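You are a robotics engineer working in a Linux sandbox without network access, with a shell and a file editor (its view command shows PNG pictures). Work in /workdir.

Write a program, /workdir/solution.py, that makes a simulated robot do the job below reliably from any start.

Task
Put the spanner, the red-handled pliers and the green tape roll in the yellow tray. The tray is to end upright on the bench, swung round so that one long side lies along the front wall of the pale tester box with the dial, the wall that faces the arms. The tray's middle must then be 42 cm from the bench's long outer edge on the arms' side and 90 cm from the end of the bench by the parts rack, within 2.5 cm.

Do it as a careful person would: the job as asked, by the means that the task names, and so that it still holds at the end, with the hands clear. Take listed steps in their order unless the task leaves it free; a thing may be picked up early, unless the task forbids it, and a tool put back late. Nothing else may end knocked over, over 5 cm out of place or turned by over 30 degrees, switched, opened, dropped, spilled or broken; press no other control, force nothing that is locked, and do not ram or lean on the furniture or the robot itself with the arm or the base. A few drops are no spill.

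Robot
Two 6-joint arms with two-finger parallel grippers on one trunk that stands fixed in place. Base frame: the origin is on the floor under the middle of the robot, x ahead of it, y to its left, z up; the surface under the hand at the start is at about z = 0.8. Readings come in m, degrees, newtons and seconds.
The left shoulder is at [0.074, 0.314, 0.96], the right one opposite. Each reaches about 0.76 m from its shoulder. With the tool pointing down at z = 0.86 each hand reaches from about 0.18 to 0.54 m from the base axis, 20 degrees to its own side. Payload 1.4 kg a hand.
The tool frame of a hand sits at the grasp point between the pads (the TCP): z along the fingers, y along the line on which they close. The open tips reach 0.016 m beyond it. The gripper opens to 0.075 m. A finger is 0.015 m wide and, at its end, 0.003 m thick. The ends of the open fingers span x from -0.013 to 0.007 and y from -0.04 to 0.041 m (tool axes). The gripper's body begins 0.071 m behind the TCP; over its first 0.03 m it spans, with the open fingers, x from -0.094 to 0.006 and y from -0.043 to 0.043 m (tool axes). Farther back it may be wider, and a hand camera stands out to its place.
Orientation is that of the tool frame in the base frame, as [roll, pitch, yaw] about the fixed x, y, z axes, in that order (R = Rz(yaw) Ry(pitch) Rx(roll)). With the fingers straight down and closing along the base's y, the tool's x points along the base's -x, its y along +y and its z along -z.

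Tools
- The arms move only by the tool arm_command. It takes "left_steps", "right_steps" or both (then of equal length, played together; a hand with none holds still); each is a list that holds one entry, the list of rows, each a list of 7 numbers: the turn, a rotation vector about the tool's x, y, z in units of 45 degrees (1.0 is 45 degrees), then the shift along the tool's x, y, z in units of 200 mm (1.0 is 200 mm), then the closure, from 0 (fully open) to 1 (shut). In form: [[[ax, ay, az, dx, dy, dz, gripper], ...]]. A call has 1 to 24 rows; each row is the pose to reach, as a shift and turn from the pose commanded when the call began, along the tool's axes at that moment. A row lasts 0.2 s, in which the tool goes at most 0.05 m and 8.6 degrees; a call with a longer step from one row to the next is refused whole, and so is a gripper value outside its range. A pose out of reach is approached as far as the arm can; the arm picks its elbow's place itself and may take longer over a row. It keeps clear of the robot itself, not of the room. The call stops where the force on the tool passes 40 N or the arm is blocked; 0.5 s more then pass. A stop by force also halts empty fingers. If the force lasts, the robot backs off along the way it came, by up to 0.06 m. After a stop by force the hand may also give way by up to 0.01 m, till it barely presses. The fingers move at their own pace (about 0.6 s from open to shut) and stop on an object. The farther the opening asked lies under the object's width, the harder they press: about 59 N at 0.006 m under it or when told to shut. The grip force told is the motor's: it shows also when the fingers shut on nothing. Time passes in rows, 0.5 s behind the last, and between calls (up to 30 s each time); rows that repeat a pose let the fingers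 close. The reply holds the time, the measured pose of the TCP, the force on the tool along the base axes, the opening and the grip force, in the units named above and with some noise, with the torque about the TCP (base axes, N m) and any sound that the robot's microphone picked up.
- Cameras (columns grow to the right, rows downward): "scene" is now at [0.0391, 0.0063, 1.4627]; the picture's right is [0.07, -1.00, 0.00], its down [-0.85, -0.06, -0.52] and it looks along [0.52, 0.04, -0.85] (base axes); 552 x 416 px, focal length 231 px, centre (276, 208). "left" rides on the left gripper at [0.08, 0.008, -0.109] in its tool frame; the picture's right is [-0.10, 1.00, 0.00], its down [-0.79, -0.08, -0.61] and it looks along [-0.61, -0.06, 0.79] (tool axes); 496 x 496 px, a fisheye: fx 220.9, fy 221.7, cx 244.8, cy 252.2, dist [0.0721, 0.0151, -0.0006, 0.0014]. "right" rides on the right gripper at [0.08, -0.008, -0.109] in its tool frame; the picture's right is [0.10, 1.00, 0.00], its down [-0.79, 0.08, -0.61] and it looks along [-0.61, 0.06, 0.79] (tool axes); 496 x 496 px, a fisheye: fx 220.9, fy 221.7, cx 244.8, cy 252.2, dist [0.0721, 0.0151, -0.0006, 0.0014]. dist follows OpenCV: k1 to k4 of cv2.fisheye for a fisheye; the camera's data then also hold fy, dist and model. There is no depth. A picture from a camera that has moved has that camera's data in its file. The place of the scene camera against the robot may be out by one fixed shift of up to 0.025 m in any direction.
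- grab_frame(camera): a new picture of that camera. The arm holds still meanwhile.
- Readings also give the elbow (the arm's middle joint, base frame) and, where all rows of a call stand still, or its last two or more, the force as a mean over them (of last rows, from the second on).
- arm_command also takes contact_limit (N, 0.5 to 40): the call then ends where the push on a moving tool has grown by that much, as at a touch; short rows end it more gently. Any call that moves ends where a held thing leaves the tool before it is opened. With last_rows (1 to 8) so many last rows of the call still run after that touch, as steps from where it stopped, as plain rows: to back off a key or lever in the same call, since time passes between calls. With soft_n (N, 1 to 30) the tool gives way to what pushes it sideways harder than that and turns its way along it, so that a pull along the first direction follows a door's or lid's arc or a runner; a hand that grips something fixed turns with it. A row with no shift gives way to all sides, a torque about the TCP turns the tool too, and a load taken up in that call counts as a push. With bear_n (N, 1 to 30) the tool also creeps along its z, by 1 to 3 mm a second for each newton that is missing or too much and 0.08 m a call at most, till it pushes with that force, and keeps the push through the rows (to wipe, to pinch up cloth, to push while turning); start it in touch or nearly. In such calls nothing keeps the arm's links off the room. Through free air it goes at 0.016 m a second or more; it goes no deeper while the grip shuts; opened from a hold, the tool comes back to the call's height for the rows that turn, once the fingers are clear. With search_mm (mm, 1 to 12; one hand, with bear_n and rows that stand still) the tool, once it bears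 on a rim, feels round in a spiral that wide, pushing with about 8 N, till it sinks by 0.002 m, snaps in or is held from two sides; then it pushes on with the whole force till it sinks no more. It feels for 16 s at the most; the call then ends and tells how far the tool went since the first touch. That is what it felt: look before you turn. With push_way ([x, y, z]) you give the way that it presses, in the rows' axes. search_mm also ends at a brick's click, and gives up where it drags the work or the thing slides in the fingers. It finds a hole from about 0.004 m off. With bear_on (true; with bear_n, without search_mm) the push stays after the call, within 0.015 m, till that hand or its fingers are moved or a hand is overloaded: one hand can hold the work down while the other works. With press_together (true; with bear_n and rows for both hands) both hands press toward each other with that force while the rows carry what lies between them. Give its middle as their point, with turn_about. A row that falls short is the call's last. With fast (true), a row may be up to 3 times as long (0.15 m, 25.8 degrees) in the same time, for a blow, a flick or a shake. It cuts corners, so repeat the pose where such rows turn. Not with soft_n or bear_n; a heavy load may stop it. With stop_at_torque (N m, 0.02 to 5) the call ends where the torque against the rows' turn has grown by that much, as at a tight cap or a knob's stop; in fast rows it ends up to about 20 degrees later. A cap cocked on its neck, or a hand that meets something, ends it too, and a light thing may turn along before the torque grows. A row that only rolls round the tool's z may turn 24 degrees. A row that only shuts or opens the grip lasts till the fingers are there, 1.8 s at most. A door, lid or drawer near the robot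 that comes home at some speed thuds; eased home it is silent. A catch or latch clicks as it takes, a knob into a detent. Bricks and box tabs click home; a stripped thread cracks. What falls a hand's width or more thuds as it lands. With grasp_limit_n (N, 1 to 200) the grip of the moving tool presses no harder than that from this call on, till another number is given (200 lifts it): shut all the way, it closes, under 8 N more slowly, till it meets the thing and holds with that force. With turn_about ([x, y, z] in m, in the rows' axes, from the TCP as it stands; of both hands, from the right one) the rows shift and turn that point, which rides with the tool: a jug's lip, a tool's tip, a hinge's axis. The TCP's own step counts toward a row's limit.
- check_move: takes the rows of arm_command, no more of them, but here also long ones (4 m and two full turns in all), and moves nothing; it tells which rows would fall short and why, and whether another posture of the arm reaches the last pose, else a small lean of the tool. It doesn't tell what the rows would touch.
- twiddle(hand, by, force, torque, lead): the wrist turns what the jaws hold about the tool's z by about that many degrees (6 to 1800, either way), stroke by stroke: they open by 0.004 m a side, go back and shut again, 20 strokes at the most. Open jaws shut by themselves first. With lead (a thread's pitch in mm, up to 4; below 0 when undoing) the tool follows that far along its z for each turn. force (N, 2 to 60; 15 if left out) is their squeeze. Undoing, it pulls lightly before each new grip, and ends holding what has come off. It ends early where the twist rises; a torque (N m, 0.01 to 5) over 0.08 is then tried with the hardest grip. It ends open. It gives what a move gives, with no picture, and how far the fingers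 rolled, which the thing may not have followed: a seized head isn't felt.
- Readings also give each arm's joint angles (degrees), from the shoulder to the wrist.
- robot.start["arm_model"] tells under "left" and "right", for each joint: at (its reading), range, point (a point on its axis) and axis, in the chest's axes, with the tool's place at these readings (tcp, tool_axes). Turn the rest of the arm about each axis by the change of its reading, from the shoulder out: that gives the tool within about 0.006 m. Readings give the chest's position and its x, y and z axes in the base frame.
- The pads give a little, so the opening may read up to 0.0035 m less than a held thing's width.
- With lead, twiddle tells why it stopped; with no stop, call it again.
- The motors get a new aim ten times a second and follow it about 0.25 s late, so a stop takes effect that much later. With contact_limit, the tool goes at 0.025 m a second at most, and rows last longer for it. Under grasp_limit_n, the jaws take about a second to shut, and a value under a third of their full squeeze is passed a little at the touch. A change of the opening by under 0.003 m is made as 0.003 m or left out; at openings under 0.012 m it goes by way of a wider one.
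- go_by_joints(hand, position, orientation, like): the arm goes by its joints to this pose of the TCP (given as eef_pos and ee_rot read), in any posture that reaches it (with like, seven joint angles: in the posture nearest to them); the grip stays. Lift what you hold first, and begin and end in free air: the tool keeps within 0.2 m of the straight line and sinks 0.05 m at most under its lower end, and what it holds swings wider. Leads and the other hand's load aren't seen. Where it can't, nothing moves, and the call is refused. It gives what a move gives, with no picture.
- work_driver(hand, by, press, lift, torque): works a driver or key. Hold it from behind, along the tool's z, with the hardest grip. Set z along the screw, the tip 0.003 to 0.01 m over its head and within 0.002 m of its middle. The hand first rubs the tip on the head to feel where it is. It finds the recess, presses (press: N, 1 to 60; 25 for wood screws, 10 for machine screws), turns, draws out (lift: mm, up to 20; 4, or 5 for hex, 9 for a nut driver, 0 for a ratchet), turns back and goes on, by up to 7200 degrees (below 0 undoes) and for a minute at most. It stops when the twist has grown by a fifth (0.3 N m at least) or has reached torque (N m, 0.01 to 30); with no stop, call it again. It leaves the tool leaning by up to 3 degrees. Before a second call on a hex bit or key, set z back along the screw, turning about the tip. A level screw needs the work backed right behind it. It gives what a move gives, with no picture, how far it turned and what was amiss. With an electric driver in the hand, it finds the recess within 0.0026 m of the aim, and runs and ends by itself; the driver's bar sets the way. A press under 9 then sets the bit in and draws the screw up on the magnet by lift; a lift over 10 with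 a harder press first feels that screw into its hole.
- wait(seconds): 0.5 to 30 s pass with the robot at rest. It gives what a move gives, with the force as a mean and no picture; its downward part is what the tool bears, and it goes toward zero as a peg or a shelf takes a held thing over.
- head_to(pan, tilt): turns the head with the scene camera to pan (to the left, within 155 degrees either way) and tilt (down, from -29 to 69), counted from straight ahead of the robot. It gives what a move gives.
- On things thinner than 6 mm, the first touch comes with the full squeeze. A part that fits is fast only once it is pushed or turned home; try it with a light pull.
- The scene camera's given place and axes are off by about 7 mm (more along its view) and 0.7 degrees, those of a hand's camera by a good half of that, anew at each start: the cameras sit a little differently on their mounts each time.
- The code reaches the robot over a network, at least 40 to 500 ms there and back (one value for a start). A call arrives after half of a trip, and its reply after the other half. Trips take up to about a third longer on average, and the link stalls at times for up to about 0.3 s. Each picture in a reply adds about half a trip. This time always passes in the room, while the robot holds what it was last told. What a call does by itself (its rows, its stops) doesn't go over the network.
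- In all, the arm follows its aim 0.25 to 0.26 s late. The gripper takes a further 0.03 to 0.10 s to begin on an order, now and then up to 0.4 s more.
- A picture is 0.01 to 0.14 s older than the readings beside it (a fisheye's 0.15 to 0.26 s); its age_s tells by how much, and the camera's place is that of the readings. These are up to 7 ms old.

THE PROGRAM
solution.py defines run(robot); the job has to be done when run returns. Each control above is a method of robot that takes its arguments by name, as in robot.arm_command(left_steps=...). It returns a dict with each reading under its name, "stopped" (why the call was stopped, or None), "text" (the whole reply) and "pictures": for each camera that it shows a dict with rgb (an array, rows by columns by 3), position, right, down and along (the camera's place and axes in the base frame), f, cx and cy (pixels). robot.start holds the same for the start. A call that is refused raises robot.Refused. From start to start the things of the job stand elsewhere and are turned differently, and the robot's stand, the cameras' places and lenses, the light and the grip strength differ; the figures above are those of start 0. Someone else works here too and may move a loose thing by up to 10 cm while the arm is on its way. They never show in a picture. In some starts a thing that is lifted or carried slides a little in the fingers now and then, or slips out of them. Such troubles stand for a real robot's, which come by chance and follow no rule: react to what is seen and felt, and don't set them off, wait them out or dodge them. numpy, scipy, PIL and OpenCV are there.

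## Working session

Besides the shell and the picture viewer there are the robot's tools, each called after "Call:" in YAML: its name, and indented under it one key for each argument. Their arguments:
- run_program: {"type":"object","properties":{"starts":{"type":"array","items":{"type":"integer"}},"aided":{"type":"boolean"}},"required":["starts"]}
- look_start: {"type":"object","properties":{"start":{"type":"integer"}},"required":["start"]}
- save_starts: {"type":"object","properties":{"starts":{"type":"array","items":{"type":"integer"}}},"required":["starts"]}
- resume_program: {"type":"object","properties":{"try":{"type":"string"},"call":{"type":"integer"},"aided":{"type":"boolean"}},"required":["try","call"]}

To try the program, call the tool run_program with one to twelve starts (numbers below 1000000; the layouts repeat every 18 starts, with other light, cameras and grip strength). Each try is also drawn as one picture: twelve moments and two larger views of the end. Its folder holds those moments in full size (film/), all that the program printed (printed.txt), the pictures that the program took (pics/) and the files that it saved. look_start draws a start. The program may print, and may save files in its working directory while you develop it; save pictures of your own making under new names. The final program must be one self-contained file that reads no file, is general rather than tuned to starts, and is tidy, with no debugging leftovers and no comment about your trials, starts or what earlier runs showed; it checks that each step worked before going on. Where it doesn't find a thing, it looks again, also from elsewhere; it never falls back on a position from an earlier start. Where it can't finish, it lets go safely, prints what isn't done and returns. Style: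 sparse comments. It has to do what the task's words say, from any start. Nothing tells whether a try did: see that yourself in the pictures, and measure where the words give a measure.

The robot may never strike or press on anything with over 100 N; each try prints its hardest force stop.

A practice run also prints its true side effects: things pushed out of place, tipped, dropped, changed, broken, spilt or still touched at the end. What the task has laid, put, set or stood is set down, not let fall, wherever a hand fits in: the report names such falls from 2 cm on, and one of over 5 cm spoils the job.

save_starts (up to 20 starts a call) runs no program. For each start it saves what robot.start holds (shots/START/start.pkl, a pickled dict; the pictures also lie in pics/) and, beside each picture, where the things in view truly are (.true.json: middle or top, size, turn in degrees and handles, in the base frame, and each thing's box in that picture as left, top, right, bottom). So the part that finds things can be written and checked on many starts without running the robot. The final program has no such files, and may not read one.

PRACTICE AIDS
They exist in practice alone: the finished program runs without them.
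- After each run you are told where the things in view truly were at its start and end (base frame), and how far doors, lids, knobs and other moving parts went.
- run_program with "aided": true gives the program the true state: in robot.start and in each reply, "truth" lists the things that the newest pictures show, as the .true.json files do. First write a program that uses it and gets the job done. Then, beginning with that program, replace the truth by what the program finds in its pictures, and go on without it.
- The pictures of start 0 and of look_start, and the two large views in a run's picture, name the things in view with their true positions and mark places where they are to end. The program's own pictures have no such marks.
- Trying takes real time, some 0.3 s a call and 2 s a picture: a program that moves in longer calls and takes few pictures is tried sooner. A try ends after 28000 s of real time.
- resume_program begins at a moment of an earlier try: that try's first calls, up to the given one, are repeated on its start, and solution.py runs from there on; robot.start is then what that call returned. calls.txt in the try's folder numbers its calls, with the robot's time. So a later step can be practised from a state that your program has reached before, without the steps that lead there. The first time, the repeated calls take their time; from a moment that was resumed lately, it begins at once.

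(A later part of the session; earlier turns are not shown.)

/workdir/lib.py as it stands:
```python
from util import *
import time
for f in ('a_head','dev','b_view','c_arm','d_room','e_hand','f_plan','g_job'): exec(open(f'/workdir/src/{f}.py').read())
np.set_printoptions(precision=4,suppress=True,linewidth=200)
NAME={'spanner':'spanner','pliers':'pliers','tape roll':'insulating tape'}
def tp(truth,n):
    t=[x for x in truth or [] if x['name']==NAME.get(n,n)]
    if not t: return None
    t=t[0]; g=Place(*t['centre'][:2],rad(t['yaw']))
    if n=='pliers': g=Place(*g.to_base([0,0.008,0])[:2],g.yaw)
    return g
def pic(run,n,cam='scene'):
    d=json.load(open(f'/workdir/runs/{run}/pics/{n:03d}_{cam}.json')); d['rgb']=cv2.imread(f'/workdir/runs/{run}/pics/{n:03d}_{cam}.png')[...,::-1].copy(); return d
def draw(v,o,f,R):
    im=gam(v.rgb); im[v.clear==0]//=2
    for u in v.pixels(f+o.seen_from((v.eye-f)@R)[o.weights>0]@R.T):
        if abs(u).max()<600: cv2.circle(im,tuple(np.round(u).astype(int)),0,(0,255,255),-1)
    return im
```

```bash
cd /workdir; cat src/a_head.py src/b_view.py src/c_arm.py src/dev.py build.py
```

```text
"""Load spanner, pliers and tape roll into the yellow tray, then slide the tray up to the tester box."""
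import copy
import itertools
from collections import Counter
from contextlib import suppress
from dataclasses import dataclass

import cv2
import numpy as np
from scipy import ndimage, optimize
from scipy.spatial import KDTree
from scipy.spatial.transform import Rotation, Slerp

rad = np.radians
UP = np.array([0.0, 0.0, 1.0])

BENCH_Z = 0.8
GOAL_FROM_EDGE, GOAL_FROM_END = 0.42, 0.90
EDGE_BEYOND_MAT, END_BEYOND_MAT = 0.118, 0.03
TRAY_RIM, TRAY_FOOT, TRAY_HEIGHT, TRAY_FLOOR = np.array([0.14, 0.10]), np.array([0.125, 0.088]), 0.09, 0.004


class Trouble(Exception):
    """A step did not work."""


def turn(axis, angle):
    c, s = np.cos(angle), np.sin(angle)
    i, j = (axis + 1) % 3, (axis + 2) % 3
    R = np.zeros(np.shape(angle) + (3, 3))
    R[..., axis, axis] = 1
    R[..., i, i], R[..., i, j], R[..., j, i], R[..., j, j] = c, -s, s, c
    return R


def unit(v):
    return v / np.linalg.norm(v, axis=-1, keepdims=True)


def wrap(angle, period=2 * np.pi):
    return (angle + period / 2) % period - period / 2


def mesh(*axes):
    return np.stack(np.meshgrid(*axes, indexing="ij"), -1)


def plane(xs, ys, z):
    return mesh(xs, ys, [z])[:, :, 0]


def heading(R):
    return np.arctan2(R[1, 0] - R[0, 1], R[0, 0] + R[1, 1])


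@dataclass
class Place:
    """Where something lies on the bench: its middle and the direction of its length."""
    x: float
    y: float
    yaw: float = 0.0
    z: float = BENCH_Z

    @property
    def foot(self):
        return np.array([self.x, self.y, self.z])

    def to_base(self, points):
        return np.asarray(points) @ turn(2, self.yaw).T + self.foot

    def to_own(self, points):
        return (np.asarray(points) - self.foot) @ turn(2, self.yaw)

    def gap(self, other):
        return np.hypot(self.x - other.x, self.y - other.y)


# ---------------------------------------------------------------- shapes

class Outline:
    """The rim of a coloured patch, with outward normals; drop leads down to the foot of a wall of the same colour."""

    def __init__(self, colour, points, normals, drop=None, weights=None, grain=0.002):
        self.colour, self.points, self.normals, self.grain = colour, points, normals, grain
        self.drop = np.zeros_like(points) if drop is None else drop
        self.weights = np.ones(len(points)) if weights is None else weights
        self.level = points[0, 2]

    def seen_from(self, eye):
        wall = np.cross(np.cross(UP, self.normals), -self.drop)
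        return self.points + self.drop * (np.sum(wall * (eye - self.points), 1) > 0)[:, None]


def trace(strokes, level):
    """Rim points and normals of round-ended strokes (path, radius, whether it adds or cuts)."""
    res, half = 0.0002, 550
    mask = np.zeros((2 * half, 2 * half), np.uint8)
    for path, radius, adds in strokes:
        path = np.round(np.array(path + path[-1:])[:, ::-1] / res + half).astype(np.int32)
        cv2.polylines(mask, [path], False, int(adds), round(2 * radius / res))
    rim = np.vstack([c[::10, 0, ::-1] for c in cv2.findContours(mask, cv2.RETR_LIST, cv2.CHAIN_APPROX_NONE)[0]])
    slope = np.stack([ndimage.gaussian_filter(mask * 1.0, 6, order=o)[tuple(rim.T)] for o in ((1, 0), (0, 1))], 1)
    return np.c_[(rim - half) * res, np.full(len(rim), level)], np.c_[-unit(slope), np.zeros(len(rim))]


def spanner_outline():
    points, normals = trace([([(-0.076, 0)], 0.0108, True), ([(-0.064, 0), (0.064, 0)], 0.007, True),
                             ([(0.074, 0)], 0.0148, True), ([(-0.076, 0)], 0.0075, False),
                             ([(0.077, 0), (0.1, 0)], 0.007, False)], 0.005)
    # Edges that run on past its ends belong to something else.
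    beyond = mesh(np.r_[-0.14:-0.095:0.002, 0.097:0.142:0.002], [-0.007, 0.007], [0.005]).reshape(-1, 3)
    return Outline("pale", np.vstack([points, beyond]), np.vstack([normals, unit(beyond * [0, 1, 0])]),
                   weights=np.r_[np.ones(len(points)), -np.ones(len(beyond))])


def pliers_outline():
    handle = [(-0.08, 0.0215), (-0.05, 0.022), (-0.02, 0.019), (0.012, 0.013)]
    return Outline("red", *trace([([(x, side * y) for x, y in handle], 0.007, True) for side in (1, -1)], 0.008))


def tape_outline():
    points, normals = trace([([(0, 0)], 0.031, True), ([(0, 0)], 0.02, False)], 0.019)
    return Outline("green", points, normals, -0.019 * UP * (np.hypot(*points.T[:2]) > 0.025)[:, None])


def tray_outline():
    points, normals = [], []
    for out in np.array([[1.0, 0], [0, 1], [-1, 0], [0, -1]]):
        half = abs(out[::-1]) @ TRAY_RIM - 0.016
        for s in np.arange(-half, half + 1e-6, 0.004):
            points.append([*(out * TRAY_RIM + s * out[::-1]), TRAY_HEIGHT])
            normals.append([*out, 0])
    points = np.array(points)
    return Outline("yellow", points, np.array(normals), points * [*(TRAY_FOOT / TRAY_RIM - 1), -1], grain=0.006)


@dataclass(eq=False)
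class Thing:
    name: str
    outline: Outline
    yaws: np.ndarray
    discs: np.ndarray  # rows of (x, radius) that cover it
    height: float
    spots: tuple  # where along x to take it, best first
    width: float
    opening: float
    hover: float  # how far over the grasp the last look is taken

    def centres(self):
        return np.outer(self.discs[:, 0], [1, 0, 0]) + self.height / 2 * UP

    def distance(self, points):
        aside = np.min([np.hypot(points[..., 0] - x, points[..., 1]) - radius for x, radius in self.discs], 0)
        return np.maximum(aside, points[..., 2] - self.height)

    def hull(self):
        ring = turn(2, rad(np.arange(0, 360, 30)))[:, :, 0]
        rim = (self.centres()[:, None] + self.discs[:, 1:, None] * ring).reshape(-1, 3)
        return np.vstack([rim + side * self.height / 2 * UP for side in (1, -1)])


ALL_ROUND = rad(np.arange(0, 360, 4))
SPANNER = Thing("spanner", spanner_outline(), ALL_ROUND, np.c_[np.linspace(-0.074, 0.074, 7), np.full(7, 0.013)],
                0.008, (0.002, -0.015, 0.018, -0.03, 0.033), 0.014, 0.045, 0.025)
PLIERS = Thing("pliers", pliers_outline(), ALL_ROUND,
               np.array([(-0.06, 0.03), (-0.03, 0.028), (0, 0.023), (0.03, 0.015), (0.055, 0.013), (0.076, 0.01)]),
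               0.016, (0.0, -0.012), 0.044, 0.075, 0.055)
TAPE = Thing("tape roll", tape_outline(), np.zeros(1), np.array([(0, 0.031)]), 0.019, (0.0,), 0.062, 0.075, 0.033)
THINGS = SPANNER, PLIERS, TAPE
TRAY = tray_outline()
TRAY_HULL = np.array([[*(half * corner), z] for half, z in ((TRAY_RIM, TRAY_HEIGHT), (TRAY_FOOT, 0))
                      for corner in mesh(np.linspace(-1, 1, 5), np.linspace(-1, 1, 5)).reshape(-1, 2)])


# ---------------------------------------------------------------- pictures

def sample(image, pixels):
    pixels = pixels.astype(np.float32)
    return cv2.remap(image, pixels[..., 0], pixels[..., 1], cv2.INTER_LINEAR, borderMode=cv2.BORDER_REPLICATE)


def peak(profiles):
    """Position (between samples) and height of the maximum along the last axis."""
    k = np.clip(np.argmax(profiles, -1), 1, profiles.shape[-1] - 2)[..., None]
    a, b, c = (np.take_along_axis(profiles, k + d, -1)[..., 0] for d in (-1, 0, 1))
    return k[..., 0] + np.clip(0.5 * (c - a) / np.maximum(2 * b - a - c, 1e-9), -1, 1), b


class View:
    """A picture with its camera; the rows of axes are right, down and along."""

    def __init__(self, picture):
        self.rgb = np.asarray(picture["rgb"], np.float32)[..., :3]
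        self.eye = np.array(picture["position"], float)
        self.axes = Rotation.from_matrix([picture[k] for k in ("right", "down", "along")]).as_matrix()
        self.focal = np.array([picture["f"], picture.get("fy", picture["f"])])
        self.centre = np.array([picture["cx"], picture["cy"]]) - 0.5
        self.dist = picture["dist"] if picture.get("model") == "fisheye" else None
        self.stripes = 0.0
        self.clear = np.zeros(self.rgb.shape[:2], np.float32)
        self.clear[3:-3, 3:-3] = 1
        if self.dist is not None:
            self.clear[np.linalg.norm(mesh(*map(np.arange, self.clear.shape)) - self.centre[::-1], axis=-1) > 250] = 0

    def _radius(self, angle):
        if self.dist is None:
            return np.tan(np.minimum(angle, 1.5))
        return angle * np.polyval([*self.dist[::-1], 1], angle**2)

    def pixels(self, points):
        c = (points - self.eye) @ self.axes.T
        off = np.hypot(c[..., 0], c[..., 1]) + 1e-9
        return self.centre + self.focal * c[..., :2] * (self._radius(np.arctan2(off, c[..., 2])) / off)[..., None]

    def rays(self, pixels):
        d = (pixels - self.centre) / self.focal
        radius, table = np.linalg.norm(d, axis=-1, keepdims=True) + 1e-9, np.linspace(0, 1.5, 1500)
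        angle = np.interp(radius, self._radius(table), table)
        return np.concatenate([d / radius * np.sin(angle), np.cos(angle)], -1) @ self.axes

    def onto(self, points, z):
        """Where the lines of sight through the points meet that height."""
        return self.eye + (points - self.eye) * (z - self.eye[2]) / np.minimum(points[..., 2:] - self.eye[2], -1e-3)

    def ground(self, z=BENCH_Z):
        """The point at that height behind each pixel."""
        return self.onto(self.eye + self.rays(mesh(*map(np.arange, self.clear.shape))[..., ::-1]), z)

    def covered(self, points, margin=0):
        """The pixels that a convex body with these corners covers."""
        hull = cv2.convexHull(np.clip(self.pixels(points).round(), -2000, 2000).astype(np.int32))
        mask = cv2.fillPoly(np.zeros(self.clear.shape, np.uint8), [hull], 1)
        return cv2.polylines(mask, [hull], True, 1, 2 * margin + 1) > 0

    def without(self, mask):
        other = copy.copy(self)
        other.clear = self.clear * ~mask
        return other

    def tint(self, colour):
        """How far each pixel stands out in a colour: in grey levels, and as a share of its brightness."""
        r, g, b = np.moveaxis(self.rgb, 2, 0)
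        if colour == "pale":
            return self.rgb.min(2), 0.6 * np.log(self.rgb.min(2) + 8) - self.stripes
        levels = {"yellow": np.minimum(r, 1.5 * g) - b - 0.3 * np.maximum(r - 1.5 * g, 0),
                  "red": r - 2 * g + np.minimum(g, b), "green": 2 * (g - np.maximum(r, b))}[colour]
        share = levels / (self.rgb.max(2) + 20)
        return np.maximum(levels, 0), np.clip(share, 0.2 if colour == "yellow" else 0.1, 0.5)

    def search(self, outline, about, extent, yaws):
        """The place within extent of about where the picture's edges follow the outline best, and how well."""
        res = outline.grain
        size = int((np.hypot(*outline.points.T[:2]).max() + 2 * abs(outline.drop).max() + 0.005) / res)
        xs, ys = (res * np.arange(-int(e / res) - size, int(e / res) + size + 1) for e in extent)
        frame = Place(about.x, about.y, 0.0, about.z)
        at = self.pixels(frame.to_base(plane(xs, ys, outline.level)))
        flat = sample(cv2.GaussianBlur(self.tint(outline.colour)[1], (0, 0), 0.6 if self.dist is None else 1.0), at)
        gx, gy = (ndimage.gaussian_filter(flat, 0.8, order=o) for o in ((1, 0), (0, 1)))
        g = (gx + 1j * gy) / np.sqrt(gx**2 + gy**2 + 0.02**2) * (sample(self.clear, at) > 0.99)
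        field = np.dstack([g.real, g.imag, (g * g).real, (g * g).imag]).astype(np.float32)
        best = None, -1.0
        for yaw in yaws:
            place = Place(about.x, about.y, yaw, about.z)
            points = self.onto(place.to_base(outline.seen_from(place.to_own(self.eye))), about.z + outline.level)
            cells = np.clip(np.round(frame.to_own(points)[:, :2] / res).astype(int) + size, 0, 2 * size)
            n = -(outline.normals[:, 0] + 1j * outline.normals[:, 1]) * np.exp(1j * yaw)
            kernel = np.zeros((2 * size + 1, 2 * size + 1, 4), np.float32)
            np.add.at(kernel, tuple(cells.T), np.c_[n.real, n.imag, 0.5 * (n * n).real, 0.5 * (n * n).imag] * outline.weights[:, None])
            _, score, _, (j, i) = cv2.minMaxLoc(cv2.matchTemplate(field, kernel, cv2.TM_CCORR) / (1.5 * np.sum(outline.weights > 0)))
            if score > best[1]:
                best = Place(about.x + xs[i + size], about.y + ys[j + size], wrap(yaw), about.z), score
        return best

    def fit(self, outline, guess, reach, height=1e-5, tilt=1e-5):
        """Fit an outline's pose to the edges, its height and tilt within the given spreads.

        Returns its foot, its axes and the share of the outline that the picture bears out."""
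        levels, share = self.tint(outline.colour)
        spread = np.array([0.03, 0.03, height, tilt, tilt, 0.15])

        def pose(x):
            x = x * spread
            return guess.foot + x[:3], Rotation.from_rotvec(x[3:]).as_matrix() @ turn(2, guess.yaw)

        x = np.zeros(6)
        for width in reach * np.array([1, 1, 0.6, 0.35, 0.2]):
            foot, R = pose(x)
            points = outline.seen_from((self.eye - foot) @ R)
            at = self.pixels(foot + points @ R.T)
            way = self.pixels(foot + (points + 1e-3 * np.cross(UP, outline.normals)) @ R.T) - at
            normal = unit(way) @ [[0, 1], [-1, 0]]
            span = max(2.5, width * np.median(np.linalg.norm(way, axis=1)) / 1e-3)
            steps = np.arange(-span, span + 0.1, 0.5)
            across = at[:, None] + steps[:, None] * normal[:, None]
            fall = -ndimage.gaussian_filter1d(sample(levels, across), 1.5, 1, order=1)
            if outline.colour != "pale":
                fall *= sample(share, across + 3 * normal[:, None]) < 0.33
            index, strength = peak(fall)
            found = at + (steps[0] + 0.5 * index)[:, None] * normal
            good = (strength > 2) & (outline.weights > 0) & (sample(self.clear, found[None])[0] > 0.99)
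            if outline.colour != "pale":
                good &= sample(share, (found - 1.5 * normal)[None])[0] > 0.3
            if good.sum() < 15:
                return foot, R, 0.0

            def offsets(x):
                foot, R = pose(x)
                return np.sum((self.pixels(foot + points[good] @ R.T) - found[good]) * normal[good], 1)

            x = optimize.least_squares(lambda x: np.r_[0.3 * np.arcsinh(offsets(x) / (0.12 * span)), x], x).x
        return *pose(x), np.sum(abs(offsets(x)) < 1.5) / np.sum(outline.weights > 0)

    def border(self, start, way, reach, along):
        """Two points on the first long, straight step from dark to pale on the bench top, going that way from start."""
        out, grey = np.arange(*reach, 0.002), self.tint("pale")[1]

        def steps(slant):
            frame = Place(*start, way + slant)
            slope = ndimage.gaussian_filter1d(sample(grey, self.pixels(frame.to_base(plane(out, along, 0)))), 2, 0, order=1)
            return frame, slope, np.median(slope, 1)

        frame, slope, profile = max(map(steps, rad(np.arange(-6, 6.1, 0.5))), key=lambda s: np.sum(np.maximum(s[2], 0)**3))
        if profile.max() < 0.009:
            raise Trouble("a border of the bench top is not in sight")
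        k = np.argmax(profile > 0.45 * profile.max())
        k = np.clip(k + np.argmax(profile[k:k + 6]), 5, len(out) - 6)
        at, strength = peak(slope[k - 5:k + 6].T)
        good = (strength > 0.5 * profile[k]) & (strength < 2.5 * profile[k])
        offset = out[k - 5] + 0.002 * at[good]
        line = optimize.least_squares(lambda c: np.polyval(c, along[good]) - offset, [0, out[k]], loss="cauchy", f_scale=0.001).x
        return frame.to_base(np.c_[np.polyval(line, along[[0, -1]]), along[[0, -1]], [0, 0]])


# ---------------------------------------------------------------- arms

SIDE = {"left": 1.0, "right": -1.0}
UPPER, FORE, ELBOW_BEND, WRIST = 0.264, 0.2523, rad(13.76), 0.074
WRIST_IN_TOOL = np.array([-0.044, 0.0, -0.1663])
OPEN, TIP = 0.075, 0.016
CREEP = 0.003  # m a row, while the tool seeks a light push


def shoulder(hand):
    return np.array([0.06, 0.3 * SIDE[hand], 0.96])


def links(hand, q):
    """Shoulder, elbow and the two wrist joints, and the tool's axes."""
    az, a, b, c, d, e = np.moveaxis(np.asarray(q, float), -1, 0)
    slopes = np.stack([np.full_like(a, np.pi / 2), a, a + b - ELBOW_BEND, a + b + c], -1)
    ways = np.stack([np.sin(slopes) * np.cos(az)[..., None], np.sin(slopes) * np.sin(az)[..., None], np.cos(slopes)], -1)
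    joints = shoulder(hand) + np.cumsum(ways * np.array([0.02, UPPER, FORE, WRIST])[:, None], -2)
    return joints, turn(2, az) @ turn(1, a + b + c) @ turn(0, d) @ turn(2, e)


def forward(hand, q):
    joints, R = links(hand, q)
    return joints[..., 3, :] - R @ WRIST_IN_TOOL, R


def inverse(hand, p, R):
    """Joint angles for a tool pose, and how far (roughly in m) it lies inside the arm's limits."""
    w = p + R @ WRIST_IN_TOOL - shoulder(hand)
    az = np.arctan2(w[..., 1], w[..., 0])
    M = turn(2, -az) @ R
    pitch = np.arctan2(M[..., 0, 2], M[..., 2, 2]) % (2 * np.pi)
    d, e = -np.arcsin(np.clip(M[..., 1, 2], -1, 1)), np.arctan2(M[..., 1, 0], M[..., 1, 1])
    r = np.hypot(w[..., 0], w[..., 1]) - 0.02 - WRIST * np.sin(pitch)
    h = w[..., 2] - WRIST * np.cos(pitch)
    span = np.hypot(r, h)
    bend = np.arccos(np.clip((span**2 - UPPER**2 - FORE**2) / (2 * UPPER * FORE), -1, 1))
    a = np.arctan2(r, h) - np.arctan2(FORE * np.sin(bend), UPPER + FORE * np.cos(bend))
    b = bend + ELBOW_BEND
    q = np.stack([az, a, b, pitch - a - b, d, e], -1)
    return q, np.minimum(UPPER + FORE - span, 0.2 * np.min(rad([165, 88, 85, 118]) - abs(q[..., 2:]), -1))


def grip_axes(yaw, pitch=0.0, roll=0.0):
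    """Fingers down, closing across yaw, their tips swung forward by pitch and to the left by roll."""
    return turn(2, yaw) @ turn(0, roll) @ turn(1, np.pi - np.asarray(pitch))


def lean_to_reach(hand, p, R):
    """Joint angles for the tool at p, leaning outward from R no more than it has to."""
    out = np.arctan2(*(p - shoulder(hand))[1::-1])
    q, slack = inverse(hand, p, turn(2, out) @ turn(1, -rad(np.arange(80.0))) @ turn(2, -out) @ R)
    return q[np.argmax(np.minimum(slack, 0.012))]


def folded(hand, outward):
    return rad([outward * SIDE[hand], -30, 104, 83, 0, 0])


def between(vias, count):
    t = np.linspace(0, len(vias) - 1, count)
    return np.stack([np.interp(t, np.arange(len(vias)), column) for column in np.transpose(vias)], -1)


class Arms:
    def __init__(self, robot):
        self.robot, self.now = robot, robot.start
        self.closure = {"left": 0.0, "right": 0.0}

    def pose(self, hand):
        return np.array(self.now[hand + "_eef_pos"]), Rotation.from_euler("xyz", self.now[hand + "_ee_rot"], degrees=True).as_matrix()

    def joints(self, hand):
        return inverse(hand, *self.pose(hand))[0]

    def width(self, hand):
        return self.now[hand + "_width"]

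    def send(self, rows, **options):
        steps = {hand + "_steps": [[row + [self.closure[hand]] for row in block.tolist()]] for hand, block in rows.items()}
        try:
            self.now = self.robot.arm_command(**steps, **options)
        except self.robot.Refused as refusal:
            raise Trouble(f"a move was refused: {refusal}") from refusal
        note("move", n=len(next(iter(rows.values()))), options=options, now=self.now)  #D
        return self.now["stopped"]

    def follow(self, paths, step=0.035, **options):
        """Play paths (points, axes) that begin at the present poses; returns what stopped them, if anything."""
        cost = 0
        for p, R in paths.values():
            swing = Rotation.from_matrix(R[:-1].transpose(0, 2, 1) @ R[1:]).magnitude()
            cost = np.maximum(cost, np.maximum(np.linalg.norm(np.diff(p, axis=0), axis=1), 0.3 * swing) / step)
        along = np.r_[0, np.cumsum(cost + 1e-6)]
        t = np.linspace(0, 1, int(np.ceil(along[-1] * 1.25)) + 2)
        at = np.interp((t - 0.035 * np.sin(2 * np.pi * t)) * along[-1], along, np.arange(len(along)))
        poses = {hand: (np.stack([np.interp(at, np.arange(len(p)), column) for column in p.T], 1),
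                        Slerp(np.arange(len(p)), Rotation.from_matrix(R))(at)) for hand, (p, R) in paths.items()}
        for k in range(0, len(t) - 1, 24):
            rows = {hand: np.c_[(R[k].inv() * R[k + 1:k + 25]).as_rotvec() / rad(45), R[k].inv().apply(p[k + 1:k + 25] - p[k]) / 0.2]
                    for hand, (p, R) in poses.items()}
            if self.send(rows, **options):
                return self.now["stopped"]
        return None

    def swing(self, goals, **options):
        return self.follow({hand: forward(hand, between([self.joints(hand), *vias], 61)) for hand, vias in goals.items()}, **options)

    def line(self, hand, p, R=None, **options):
        p0, R0 = self.pose(hand)
        return self.follow({hand: (np.array([p0, p]), np.array([R0, R0 if R is None else R]))}, **options)

    def creep(self, hand, count, shift, axes):
        """Sink for so many rows with a push of a few newtons at most, while shifting sideways and turning to axes."""
        R = self.pose(hand)[1]
        last = np.r_[Rotation.from_matrix(R.T @ axes).as_rotvec() / rad(45), shift @ R / 0.2]
        last /= max(1, np.linalg.norm(last[:3]) / (0.1 * count), np.linalg.norm(last[3:]) / (0.05 * count))
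        return self.send({hand: np.outer(np.arange(1, count + 1) / count, last)}, bear_n=3, push_way=(-R[2]).tolist())

    def grip(self, hand, opening, **options):
        self.closure[hand] = float(np.clip(1 - opening / OPEN, 0, 1))
        self.send({hand: np.zeros((3, 6))}, **options)
        return self.width(hand)


import pickle, time
LOG = []
def note(tag, **k):
    if 'now' in k:
        k['now'] = {a: b for a, b in k['now'].items() if a not in ('pictures', 'arm_model')}
    k = {a: dict(vars(b)) if type(b).__name__ == 'Place' else b for a, b in k.items()}
    LOG.append(dict(tag=tag, **k))
def dump():
    pickle.dump(LOG, open('log.pkl', 'wb'))
import sys,re
final=len(sys.argv)>1
parts=['a_head']+([] if final else ['dev'])+['b_view','c_arm','d_room','e_hand','f_plan','g_job']
s=''.join(open(f'/workdir/src/{p}.py').read() for p in parts)
drop,keep=('#D','  #F') if final else ('#F',None)
s=''.join(l for l in s.splitlines(True) if not l.rstrip().endswith(drop))
if final: s=s.replace('  #F\n','\n')
open('/workdir/solution.py','w').write(s); compile(s,'s','exec'); print(len(s.splitlines()),'lines')
```

```bash
cd /workdir; ls; ls runs; cat show.py scan.py sights.py; cat runs/015_start41/calls.txt | head -150 | cut -c1-110
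```

```text
build.py
kin.py
lib.py
pics
runs
scan.py
shots
show.py
sights.py
solution.py
src
src_ctx2
start0
t1.py
t10.py
t11.py
t12.py
t13.py
t14.py
t15.py
t16.py
t17.py
t2.py
t20.py
t21.py
t22.py
t23.py
t24.py
t3.py
t4.py
t5.py
t6.py
t7.py
t8.py
t9.py
util.py
v
002_start1
003_start0
004_start16
005_start0
005_start1
005_start10
005_start12
005_start13
005_start14
005_start15
005_start17
005_start2
005_start6
005_start8
005_start9
006_start0
007_start0
007_start1
008_start2
009_start2
010_start2
011_start2
012_start0
012_start15
012_start16
013_start1
013_start13
013_start14
013_start16
013_start17
013_start8
014_start10
014_start12
014_start20
014_start33
014_start35
014_start6
014_start9
015_start21
015_start23
015_start25
015_start39
015_start41
from lib import *
import sys
def ypr(R):
    M=R@turn(1,-np.pi); y=np.arctan2(-M[0,1],M[1,1]); N=turn(2,-y)@M
    return '(%d %d %d)'%tuple(np.degrees([y,np.arctan2(-N[0,2],N[0,0]),np.arcsin(N[2,1])]).round())
def f3(a): return '['+' '.join('%.3f'%x for x in a)+']'
def show(run,lo=0,hi=9999,moves=True):
    prev=None;T=None;k=-1
    for i,e in enumerate(log(run)):
        t=e['tag']; o=None
        if t=='move':
            n=e['now']
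            h=max(SIDE,key=lambda h:(np.abs(np.array(n[h+'_eef_pos'])-prev[h+'_eef_pos']).sum()+abs(n[h+'_width']-prev[h+'_width'])) if prev else 0); prev=n
            x=[l for l in n['text'].split('\n') if any(w in l for w in('reach','sound','hear','left the','slip'))]
            if moves or n['stopped'] or x: o='%.0fs %s n%d %s %s w%.4f F%s %s %s %s'%(n['time_s'],h[0],e['n'],f3(n[h+'_eef_pos']),ypr(Rotation.from_euler('xyz',n[h+'_ee_rot'],degrees=True).as_matrix()),n[h+'_width'],np.round(n[h+'_force']).astype(int).tolist(),'B' if 'bear_n' in e['options'] else '',(n['stopped'] or '')[:60],' '.join(x)[:120])
        elif t=='shot':
            T=e['truth']; k+=1
            if moves: o='shot#%d %s'%(k,e['cam'])
        elif t=='tray':
            g=tp(T,'parts tray')
            if moves or e['support']<0.5: o='tray %s %.0f s%.2f q%.2f'%(f3(e['foot']),np.degrees(heading(e['R'])),e['score'],e['support'])+(' true %s %.0f'%(f3(g.foot[:2]),np.degrees(g.yaw)) if g else '')
        elif t=='scene':
            if e['score']>0.33: o='scene %s %s %.0f s%.2f'%(e['name'],f3(list(e['place'].values())[:2]),np.degrees(e['place']['yaw']),e['score'])
        elif t=='sight':
            g=tp(T,e['name']); o='sight#%d %s %s %.0f s%.2f q%.2f e%.2f'%(k,e['name'],f3(e['foot']),np.degrees(heading(e['R'])),e['score'],e['support'],e['extent'])+(' true %s %.0f'%(f3(g.foot[:2]),np.degrees(g.yaw)) if g else '')
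        elif 'grasp' in e:
            g=e['grasp']; o='%s %s %s %s c%.1f'%(t.upper(),g['hand'],f3(g['p']),ypr(g['R']),g['cost'])
        else: o=t+' '+' '.join('%s=%s'%(a,f3(b.values()) if isinstance(b,dict) else f3(b) if isinstance(b,np.ndarray) else b) for a,b in e.items() if a!='tag')
        if o and lo<=i<hi: print(i,o)
def shots(run): return [e for e in log(run) if e['tag']=='shot']
if __name__=='__main__':
    a=sys.argv; show(a[1],int(a[2]) if len(a)>2 else 0,int(a[3]) if len(a)>3 else 9999,len(a)<5)
from show import *
import glob,os
def scan(run):
    L=log(run); out=[]; prev={}; gripped=False; fm=0; sl=[]
    for i,e in enumerate(L):
        t=e['tag']
        if t=='move':
            n=e['now']
            if max(n['left_grip_force'],n['right_grip_force'])>20: gripped=True
            f=max(np.linalg.norm(n[h+'_force']) for h in SIDE)
            if f>fm: fm,fi=f,i
            if n['stopped']: out.append('%d STOP %s'%(i,n['stopped'][:70]))
            for l in n['text'].split('\n'):
                if any(w in l for w in('sound','hear','thud','slip')): out.append('%d %s'%(i,l[:80]))
        if t=='trouble': out.append('%d TROUBLE %s'%(i,e['text'][:60]))
        if t=='shot' and e['truth']:
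            for nm in ('spanner','pliers','tape roll','parts tray'):
                g=tp(e['truth'],nm)
                if g:
                    if nm in prev and not prev[nm][1] and not gripped and g.gap(prev[nm][0])>0.004: out.append('%d %s moved %.0fmm'%(i,nm,1e3*g.gap(prev[nm][0])))
                    prev[nm]=[g,False]
            if gripped:
                for v in prev.values(): v[1]=True
            gripped=max(e['now']['left_grip_force'],e['now']['right_grip_force'])>20
    S=[e for e in L if e['tag']=='sight']
    print(run,'Fmax %.0f@%d'%(fm,fi),'sights %d minq %.2f'%(len(S),min(e['support'] for e in S)),'slides',sum(e['tag']=='slide' for e in L),'; '.join(out))
for pat in sys.argv[1:]:
    for d in sorted(glob.glob('runs/'+pat+'*')): scan(os.path.basename(d))
from show import *
def sights(run,idx,n=4,w=400):
    L=log(run); ims=[]
    for i,e in enumerate(L):
        if e['tag']=='shot': s=e
        if i in idx:
            if e['tag']=='shot': ims.append(gam(np.asarray(e['pic']['rgb']),0.8)); continue
            nw=s['now']; h=s['cam']
            v=HandCamera().view(s['pic'],np.array(nw[h+'_eef_pos']),Rotation.from_euler('xyz',nw[h+'_ee_rot'],degrees=True).as_matrix(),nw[h+'_width']); v.eye=e['eye']
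            ims.append(draw(v,[t for t in THINGS if t.name==e['name']][0].outline,e['foot'],e['R']))
    montage(ims,min(n,len(ims)),w)
if __name__=='__main__': sights(sys.argv[1],[int(a) for a in sys.argv[2:]],3,496)
1 5.5 s arm_command
2 9.3 s arm_command
3 10.6 s head_to
4 10.9 s grab_frame
5 13.4 s grab_frame
6 34.7 s arm_command
7 36.6 s arm_command
8 37.9 s wait
9 38.2 s grab_frame
10 44.4 s arm_command
11 46.4 s arm_command
12 46.7 s grab_frame
13 47.5 s grab_frame
14 66.3 s arm_command
15 70.6 s arm_command
16 71.9 s wait
17 72.2 s grab_frame
18 77.0 s arm_command
19 79.6 s arm_command
20 81.0 s arm_command
21 82.2 s wait
22 82.5 s grab_frame
23 85.0 s arm_command
24 86.3 s wait
25 86.6 s grab_frame
26 90.0 s arm_command
27 91.6 s arm_command
28 93.2 s arm_command
29 94.4 s wait
30 94.7 s grab_frame
31 98.5 s arm_command
32 101.1 s arm_command
33 102.2 s arm_command
34 108.3 s arm_command
35 110.7 s arm_command
36 111.8 s arm_command
37 112.1 s grab_frame
38 116.0 s arm_command
39 119.7 s arm_command
40 122.7 s arm_command
41 124.3 s arm_command
42 124.6 s grab_frame
43 126.9 s arm_command
44 129.5 s arm_command
45 130.7 s arm_command
46 133.7 s arm_command
47 134.9 s wait
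48 135.2 s grab_frame
49 141.3 s arm_command
50 143.5 s arm_command
51 143.8 s grab_frame
52 154.0 s arm_command
53 158.8 s arm_command
54 160.1 s wait
55 160.3 s grab_frame
56 164.7 s arm_command
57 166.5 s arm_command
58 167.8 s wait
59 168.0 s grab_frame
60 169.9 s arm_command
61 171.2 s wait
62 171.5 s grab_frame
63 175.8 s arm_command
64 179.4 s arm_command
65 181.6 s arm_command
66 182.9 s arm_command
67 187.9 s arm_command
68 188.2 s grab_frame
69 200.8 s arm_command
70 202.8 s arm_command
71 204.1 s wait
72 204.4 s grab_frame
73 208.3 s arm_command
74 211.7 s arm_command
75 212.9 s wait
76 213.2 s grab_frame
77 217.4 s arm_command
78 218.8 s arm_command
79 220.1 s wait
80 220.3 s grab_frame
81 224.6 s arm_command
82 227.2 s arm_command
83 229.3 s arm_command
84 231.7 s arm_command
85 233.1 s arm_command
86 237.8 s arm_command
87 238.1 s grab_frame
88 250.1 s arm_command
89 252.3 s arm_command
90 253.6 s wait
91 253.8 s grab_frame
92 257.7 s arm_command
93 261.3 s arm_command
94 262.6 s wait
95 262.8 s grab_frame
96 267.1 s arm_command
97 268.7 s arm_command
98 269.9 s wait
99 270.2 s grab_frame
100 274.5 s arm_command
101 276.5 s arm_command
102 278.1 s arm_command
103 279.4 s wait
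104 279.6 s grab_frame
105 282.4 s arm_command
106 284.1 s arm_command
107 286.3 s arm_command
108 287.7 s arm_command
109 292.6 s arm_command
110 292.9 s grab_frame
111 305.0 s arm_command
112 307.0 s arm_command
113 308.3 s wait
114 308.6 s grab_frame
115 312.2 s arm_command
116 315.1 s arm_command
117 316.4 s wait
118 316.6 s grab_frame
119 318.7 s grab_frame
120 322.0 s arm_command
121 323.9 s arm_command
122 325.2 s wait
123 325.5 s grab_frame
124 329.8 s arm_command
125 331.6 s arm_command
126 333.0 s arm_command
127 334.3 s wait
128 334.5 s grab_frame
129 338.8 s arm_command
130 342.2 s arm_command
131 344.6 s arm_command
132 346.2 s arm_command
133 347.8 s arm_command
134 349.0 s wait
135 349.4 s grab_frame
136 357.1 s arm_command
137 359.6 s arm_command
138 361.2 s arm_command
139 367.4 s arm_command
140 368.7 s arm_command
141 370.1 s arm_command
142 370.4 s grab_frame
143 372.6 s arm_command
144 378.4 s arm_command
145 381.6 s arm_command
146 381.9 s grab_frame
147 393.5 s arm_command
148 394.8 s wait
149 395.0 s grab_frame
150 400.5 s arm_command
```

```bash
cd /workdir; python3 show.py 015_start41 0 140 q | cut -c1-170; cat lib.py util.py t16.py; cat runs/015_start41/printed.txt
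```

```text
7 scene tape roll [0.414 -0.214] 0 s0.94
8 scene pliers [0.468 0.270] 0 s0.82
9 scene spanner [0.482 0.454] -128 s0.88
18 contents seen=1.0 area=[0.000 0.000 0.000]
19 align shift=[-0.007 -0.017 0.001] raw=[-0.000 -0.025 0.004]
22 scene tape roll [0.408 -0.230] 0 s0.93
23 scene pliers [0.462 0.252] 0 s0.82
24 scene spanner [0.474 0.436] -128 s0.89
25 GRASP left [0.472 0.433 0.816] (52 0 0) c0.3
29 sight#5 spanner [0.478 0.444 0.808] -130 s0.96 q0.95 e0.03
34 sight#6 spanner [0.474 0.448 0.804] -130 s0.92 q0.86 e0.03
37 sight#7 spanner [0.475 0.450 0.803] -130 s0.91 q0.86 e0.03
42 sight#8 spanner [0.474 0.450 0.797] -130 s0.69 q0.69 e0.12
46 RELEASE left [0.458 0.074 0.820] (-75 1 -1) c0.0
64 contents seen=0.96 area=[30.200 0.000 0.000]
69 scene tape roll [0.408 -0.230] 0 s0.93
70 scene pliers [0.462 0.252] 0 s0.82
71 GRASP left [0.448 0.252 0.816] (0 0 0) c41.5
75 sight#13 pliers [0.473 0.251 0.796] -3 s0.95 q1.00 e0.03
79 sight#14 pliers [0.471 0.253 0.797] -3 s0.95 q0.97 e0.03
82 sight#15 pliers [0.470 0.255 0.798] -3 s0.95 q0.97 e0.03
85 trouble text=the fingers did not get down beside the pliers
91 scene tape roll [0.408 -0.230] 0 s0.93
92 scene pliers [0.462 0.252] 0 s0.71
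97 contents seen=1.0 area=[29.920 0.000 0.000]
98 GRASP left [0.457 0.253 0.819] (0 16 -7) c40.0
102 sight#18 pliers [0.475 0.256 0.802] -3 s0.95 q1.00 e0.03
106 sight#19 pliers [0.472 0.257 0.803] -3 s0.95 q0.96 e0.03
110 trouble text=the fingers did not get down beside the pliers
116 scene tape roll [0.408 -0.230] 0 s0.93
117 scene pliers [0.462 0.252] 0 s0.68
122 contents seen=1.0 area=[30.160 0.000 0.000]
123 GRASP left [0.444 0.250 0.821] (0 24 14) c50.3
127 sight#22 pliers [0.474 0.254 0.802] -3 s0.95 q0.98 e0.03
131 sight#23 pliers [0.472 0.255 0.804] -4 s0.94 q0.98 e0.03
136 sight#24 pliers [0.470 0.256 0.804] -4 s0.89 q0.88 e0.12
137 282s l n3 [0.494 0.205 0.858] (0 34 -3) w0.0033 F[3, -1, 3]  stopped in row 2 (left hand): the force on the tool passed i 
138 trouble text=the fingers missed the pliers
from util import *
import time
for f in ('a_head','dev','b_view','c_arm','d_room','e_hand','f_plan','g_job'): exec(open(f'/workdir/src/{f}.py').read())
np.set_printoptions(precision=4,suppress=True,linewidth=200)
NAME={'spanner':'spanner','pliers':'pliers','tape roll':'insulating tape'}
def tp(truth,n):
    t=[x for x in truth or [] if x['name']==NAME.get(n,n)]
    if not t: return None
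    t=t[0]; g=Place(*t['centre'][:2],rad(t['yaw']))
    if n=='pliers': g=Place(*g.to_base([0,0.008,0])[:2],g.yaw)
    return g
def pic(run,n,cam='scene'):
    d=json.load(open(f'/workdir/runs/{run}/pics/{n:03d}_{cam}.json')); d['rgb']=cv2.imread(f'/workdir/runs/{run}/pics/{n:03d}_{cam}.png')[...,::-1].copy(); return d
def draw(v,o,f,R):
    im=gam(v.rgb); im[v.clear==0]//=2
    for u in v.pixels(f+o.seen_from((v.eye-f)@R)[o.weights>0]@R.T):
        if abs(u).max()<600: cv2.circle(im,tuple(np.round(u).astype(int)),0,(0,255,255),-1)
    return im
import pickle, json, cv2, numpy as np
def load(s): return pickle.load(open(f'/workdir/shots/{s}/start.pkl','rb'))
def truth(s,cam='scene'): return json.load(open(f'/workdir/shots/{s}/pics/000_{cam}.true.json'))['things']
def save(name,rgb,k=1):
    if k!=1: rgb=cv2.resize(rgb,None,fx=k,fy=k,interpolation=cv2.INTER_CUBIC)
    cv2.imwrite(name,rgb[...,::-1] if rgb.ndim==3 else rgb)
def project(p,P):
    P=np.asarray(P,float); d=P-np.asarray(p['position'])
    x,y,z=d@np.asarray(p['right']),d@np.asarray(p['down']),d@np.asarray(p['along'])
    if p.get('model')=='fisheye':
        r=np.hypot(x,y); th=np.arctan2(r,z); k=p['dist']
        td=th*(1+k[0]*th**2+k[1]*th**4+k[2]*th**6+k[3]*th**8)
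        s=td/np.maximum(r,1e-9)
        return np.stack([p['cx']+p['f']*x*s,p['cy']+p['fy']*y*s],-1)
    z=np.maximum(z,1e-6)
    return np.stack([p['cx']+p['f']*x/z,p['cy']+p['f']*y/z],-1)
def top(p,x0,x1,y0,y1,z,res):
    xs=np.arange(x1,x0,-res); ys=np.arange(y1,y0,-res)
    X,Y=np.meshgrid(xs,ys,indexing='ij')
    uv=project(p,np.stack([X,Y,np.full_like(X,z)],-1)).astype(np.float32)
    return cv2.remap(p['rgb'],uv[...,0]-0.5,uv[...,1]-0.5,cv2.INTER_CUBIC)
def grid(im,x0,x1,y0,y1,res,step=0.1):
    im=im.copy()
    for x in np.arange(np.ceil(x0/step)*step,x1,step):
        r=int(round((x1-x)/res)); cv2.line(im,(0,r),(im.shape[1],r),(0,255,255),1); cv2.putText(im,f'{x:.2f}',(2,r-2),0,0.45,(255,255,0),1)
    for y in np.arange(np.ceil(y0/step)*step,y1,step):
        c=int(round((y1-y)/res)); cv2.line(im,(c,0),(c,im.shape[0]),(0,255,255),1); cv2.putText(im,f'{y:.2f}',(c+2,12),0,0.45,(255,255,0),1)
    return im
import glob
LAY=[0,1,2,6,8,9,10,12,13,14,15,16,17]
def log5(s):
    return pickle.load(open(f'/workdir/runs/{"004" if s==16 else "005"}_start{s}/log.pkl','rb'))
def off(s):
    t=[x for x in truth(s) if x['name']=='parts tray'][0]; return np.array([t['centre'][0]-0.52,t['centre'][1]-0.02])
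def gam(im,g=0.6): return (255*(im/255.)**g).astype('uint8')
def log(run): return pickle.load(open(f'/workdir/runs/{run}/log.pkl','rb'))
def montage(ims,n=3,w=496,name='v/a.png'):
    out=[]
    for i in ims:
        i=cv2.resize(i,(w,int(w*i.shape[0]/i.shape[1])),interpolation=cv2.INTER_AREA if w<i.shape[1] else cv2.INTER_CUBIC); out.append(i)
    while len(out)%n: out.append(out[0]*0)
    rows=[]
    for k in range(0,len(out),n):
        h=max(i.shape[0] for i in out[k:k+n]); rows.append(np.hstack([np.pad(i,((0,h-i.shape[0]),(0,0),(0,0))) for i in out[k:k+n]]))
    save(name,np.vstack(rows))
from show import *
from multiprocessing import Pool
class C: pass
def f(s):
    t0=time.time()
    e=log5(s)[0]; b=Bench(e['pic']); v=b.view(e['pic']); fo,R=find_tray(v,Place(0.55,0.0),(0.25,0.35),ALL_ROUND[:45])
    b.move(tp(e['truth'],'parts tray').foot[:2]-fo[:2]); r=Room(b,e['pic'],list(THINGS))
    c=C(); pts=np.array([[1,1.]]); c.taken=KDTree(pts); out=[]
    for t in THINGS:
        pl=r.places[t]; g=plan_grasp(r,t,pl,c,[]); rel=plan_release(r,t,pl,g,c); ld=load_of(t,pl,g)
        gap=min(room_round(r,g.hand,g.p+z*UP,g.R,hand_spheres(t.opening),t) for z in (0,.025,.05,.08))
        gap2=min(room_round(r,g.hand,rel.p+z*UP,rel.R,hand_spheres(t.width+.015,ld),t) for z in (0,.025,.05,.08))
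        q0=lean_to_reach(g.hand,g.p+0.12*UP,g.R)
        ro=plan_route(r,g.hand,q0,lean_to_reach(g.hand,rel.p+0.13*UP,rel.R),hand_spheres(t.width,ld),True,t)
        P=forward(g.hand,between([q0,*ro],37))[0]
        d=r.tray.to_own(rel.p+ld[:,:3]@rel.R.T)[:,:2]
        ov=np.mean(c.taken.query(d)[0]<ld[:,3])
        pts=np.vstack([pts,(d[:,None]+ld[:,3:,None]*0.8*turn(2,np.arange(12)*0.52)[:,:2,0]).reshape(-1,2)]); c.taken=KDTree(pts); del r.places[t]
        out.append('%s%s c%.1f g%.0f>%s c%.1f g%.0f o%.1f z%.2f i%.2f'%(g.hand[0],ypr(g.R),g.cost,gap*1e3,ypr(rel.R),rel.cost,gap2*1e3,ov,P[:,2].max(),b.inland(P).min()))
    print(s,' | '.join(out),'%.0fs'%(time.time()-t0),flush=True)
if __name__=='__main__':
    cv2.setNumThreads(1)
    Pool(2).map(f,LAY)
Setback: the fingers did not get down beside the pliers.
Setback: the fingers did not get down beside the pliers.
Setback: the fingers missed the pliers.
Setback: the fingers lost the pliers.
Setback: the pliers would not go down into the tray.
Setback: the tape roll would not go down into the tray.
Setback: the tape roll would not go down into the tray.
Setback: the tape roll would not go down into the tray.
Not done: putting the pliers in the tray.
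```

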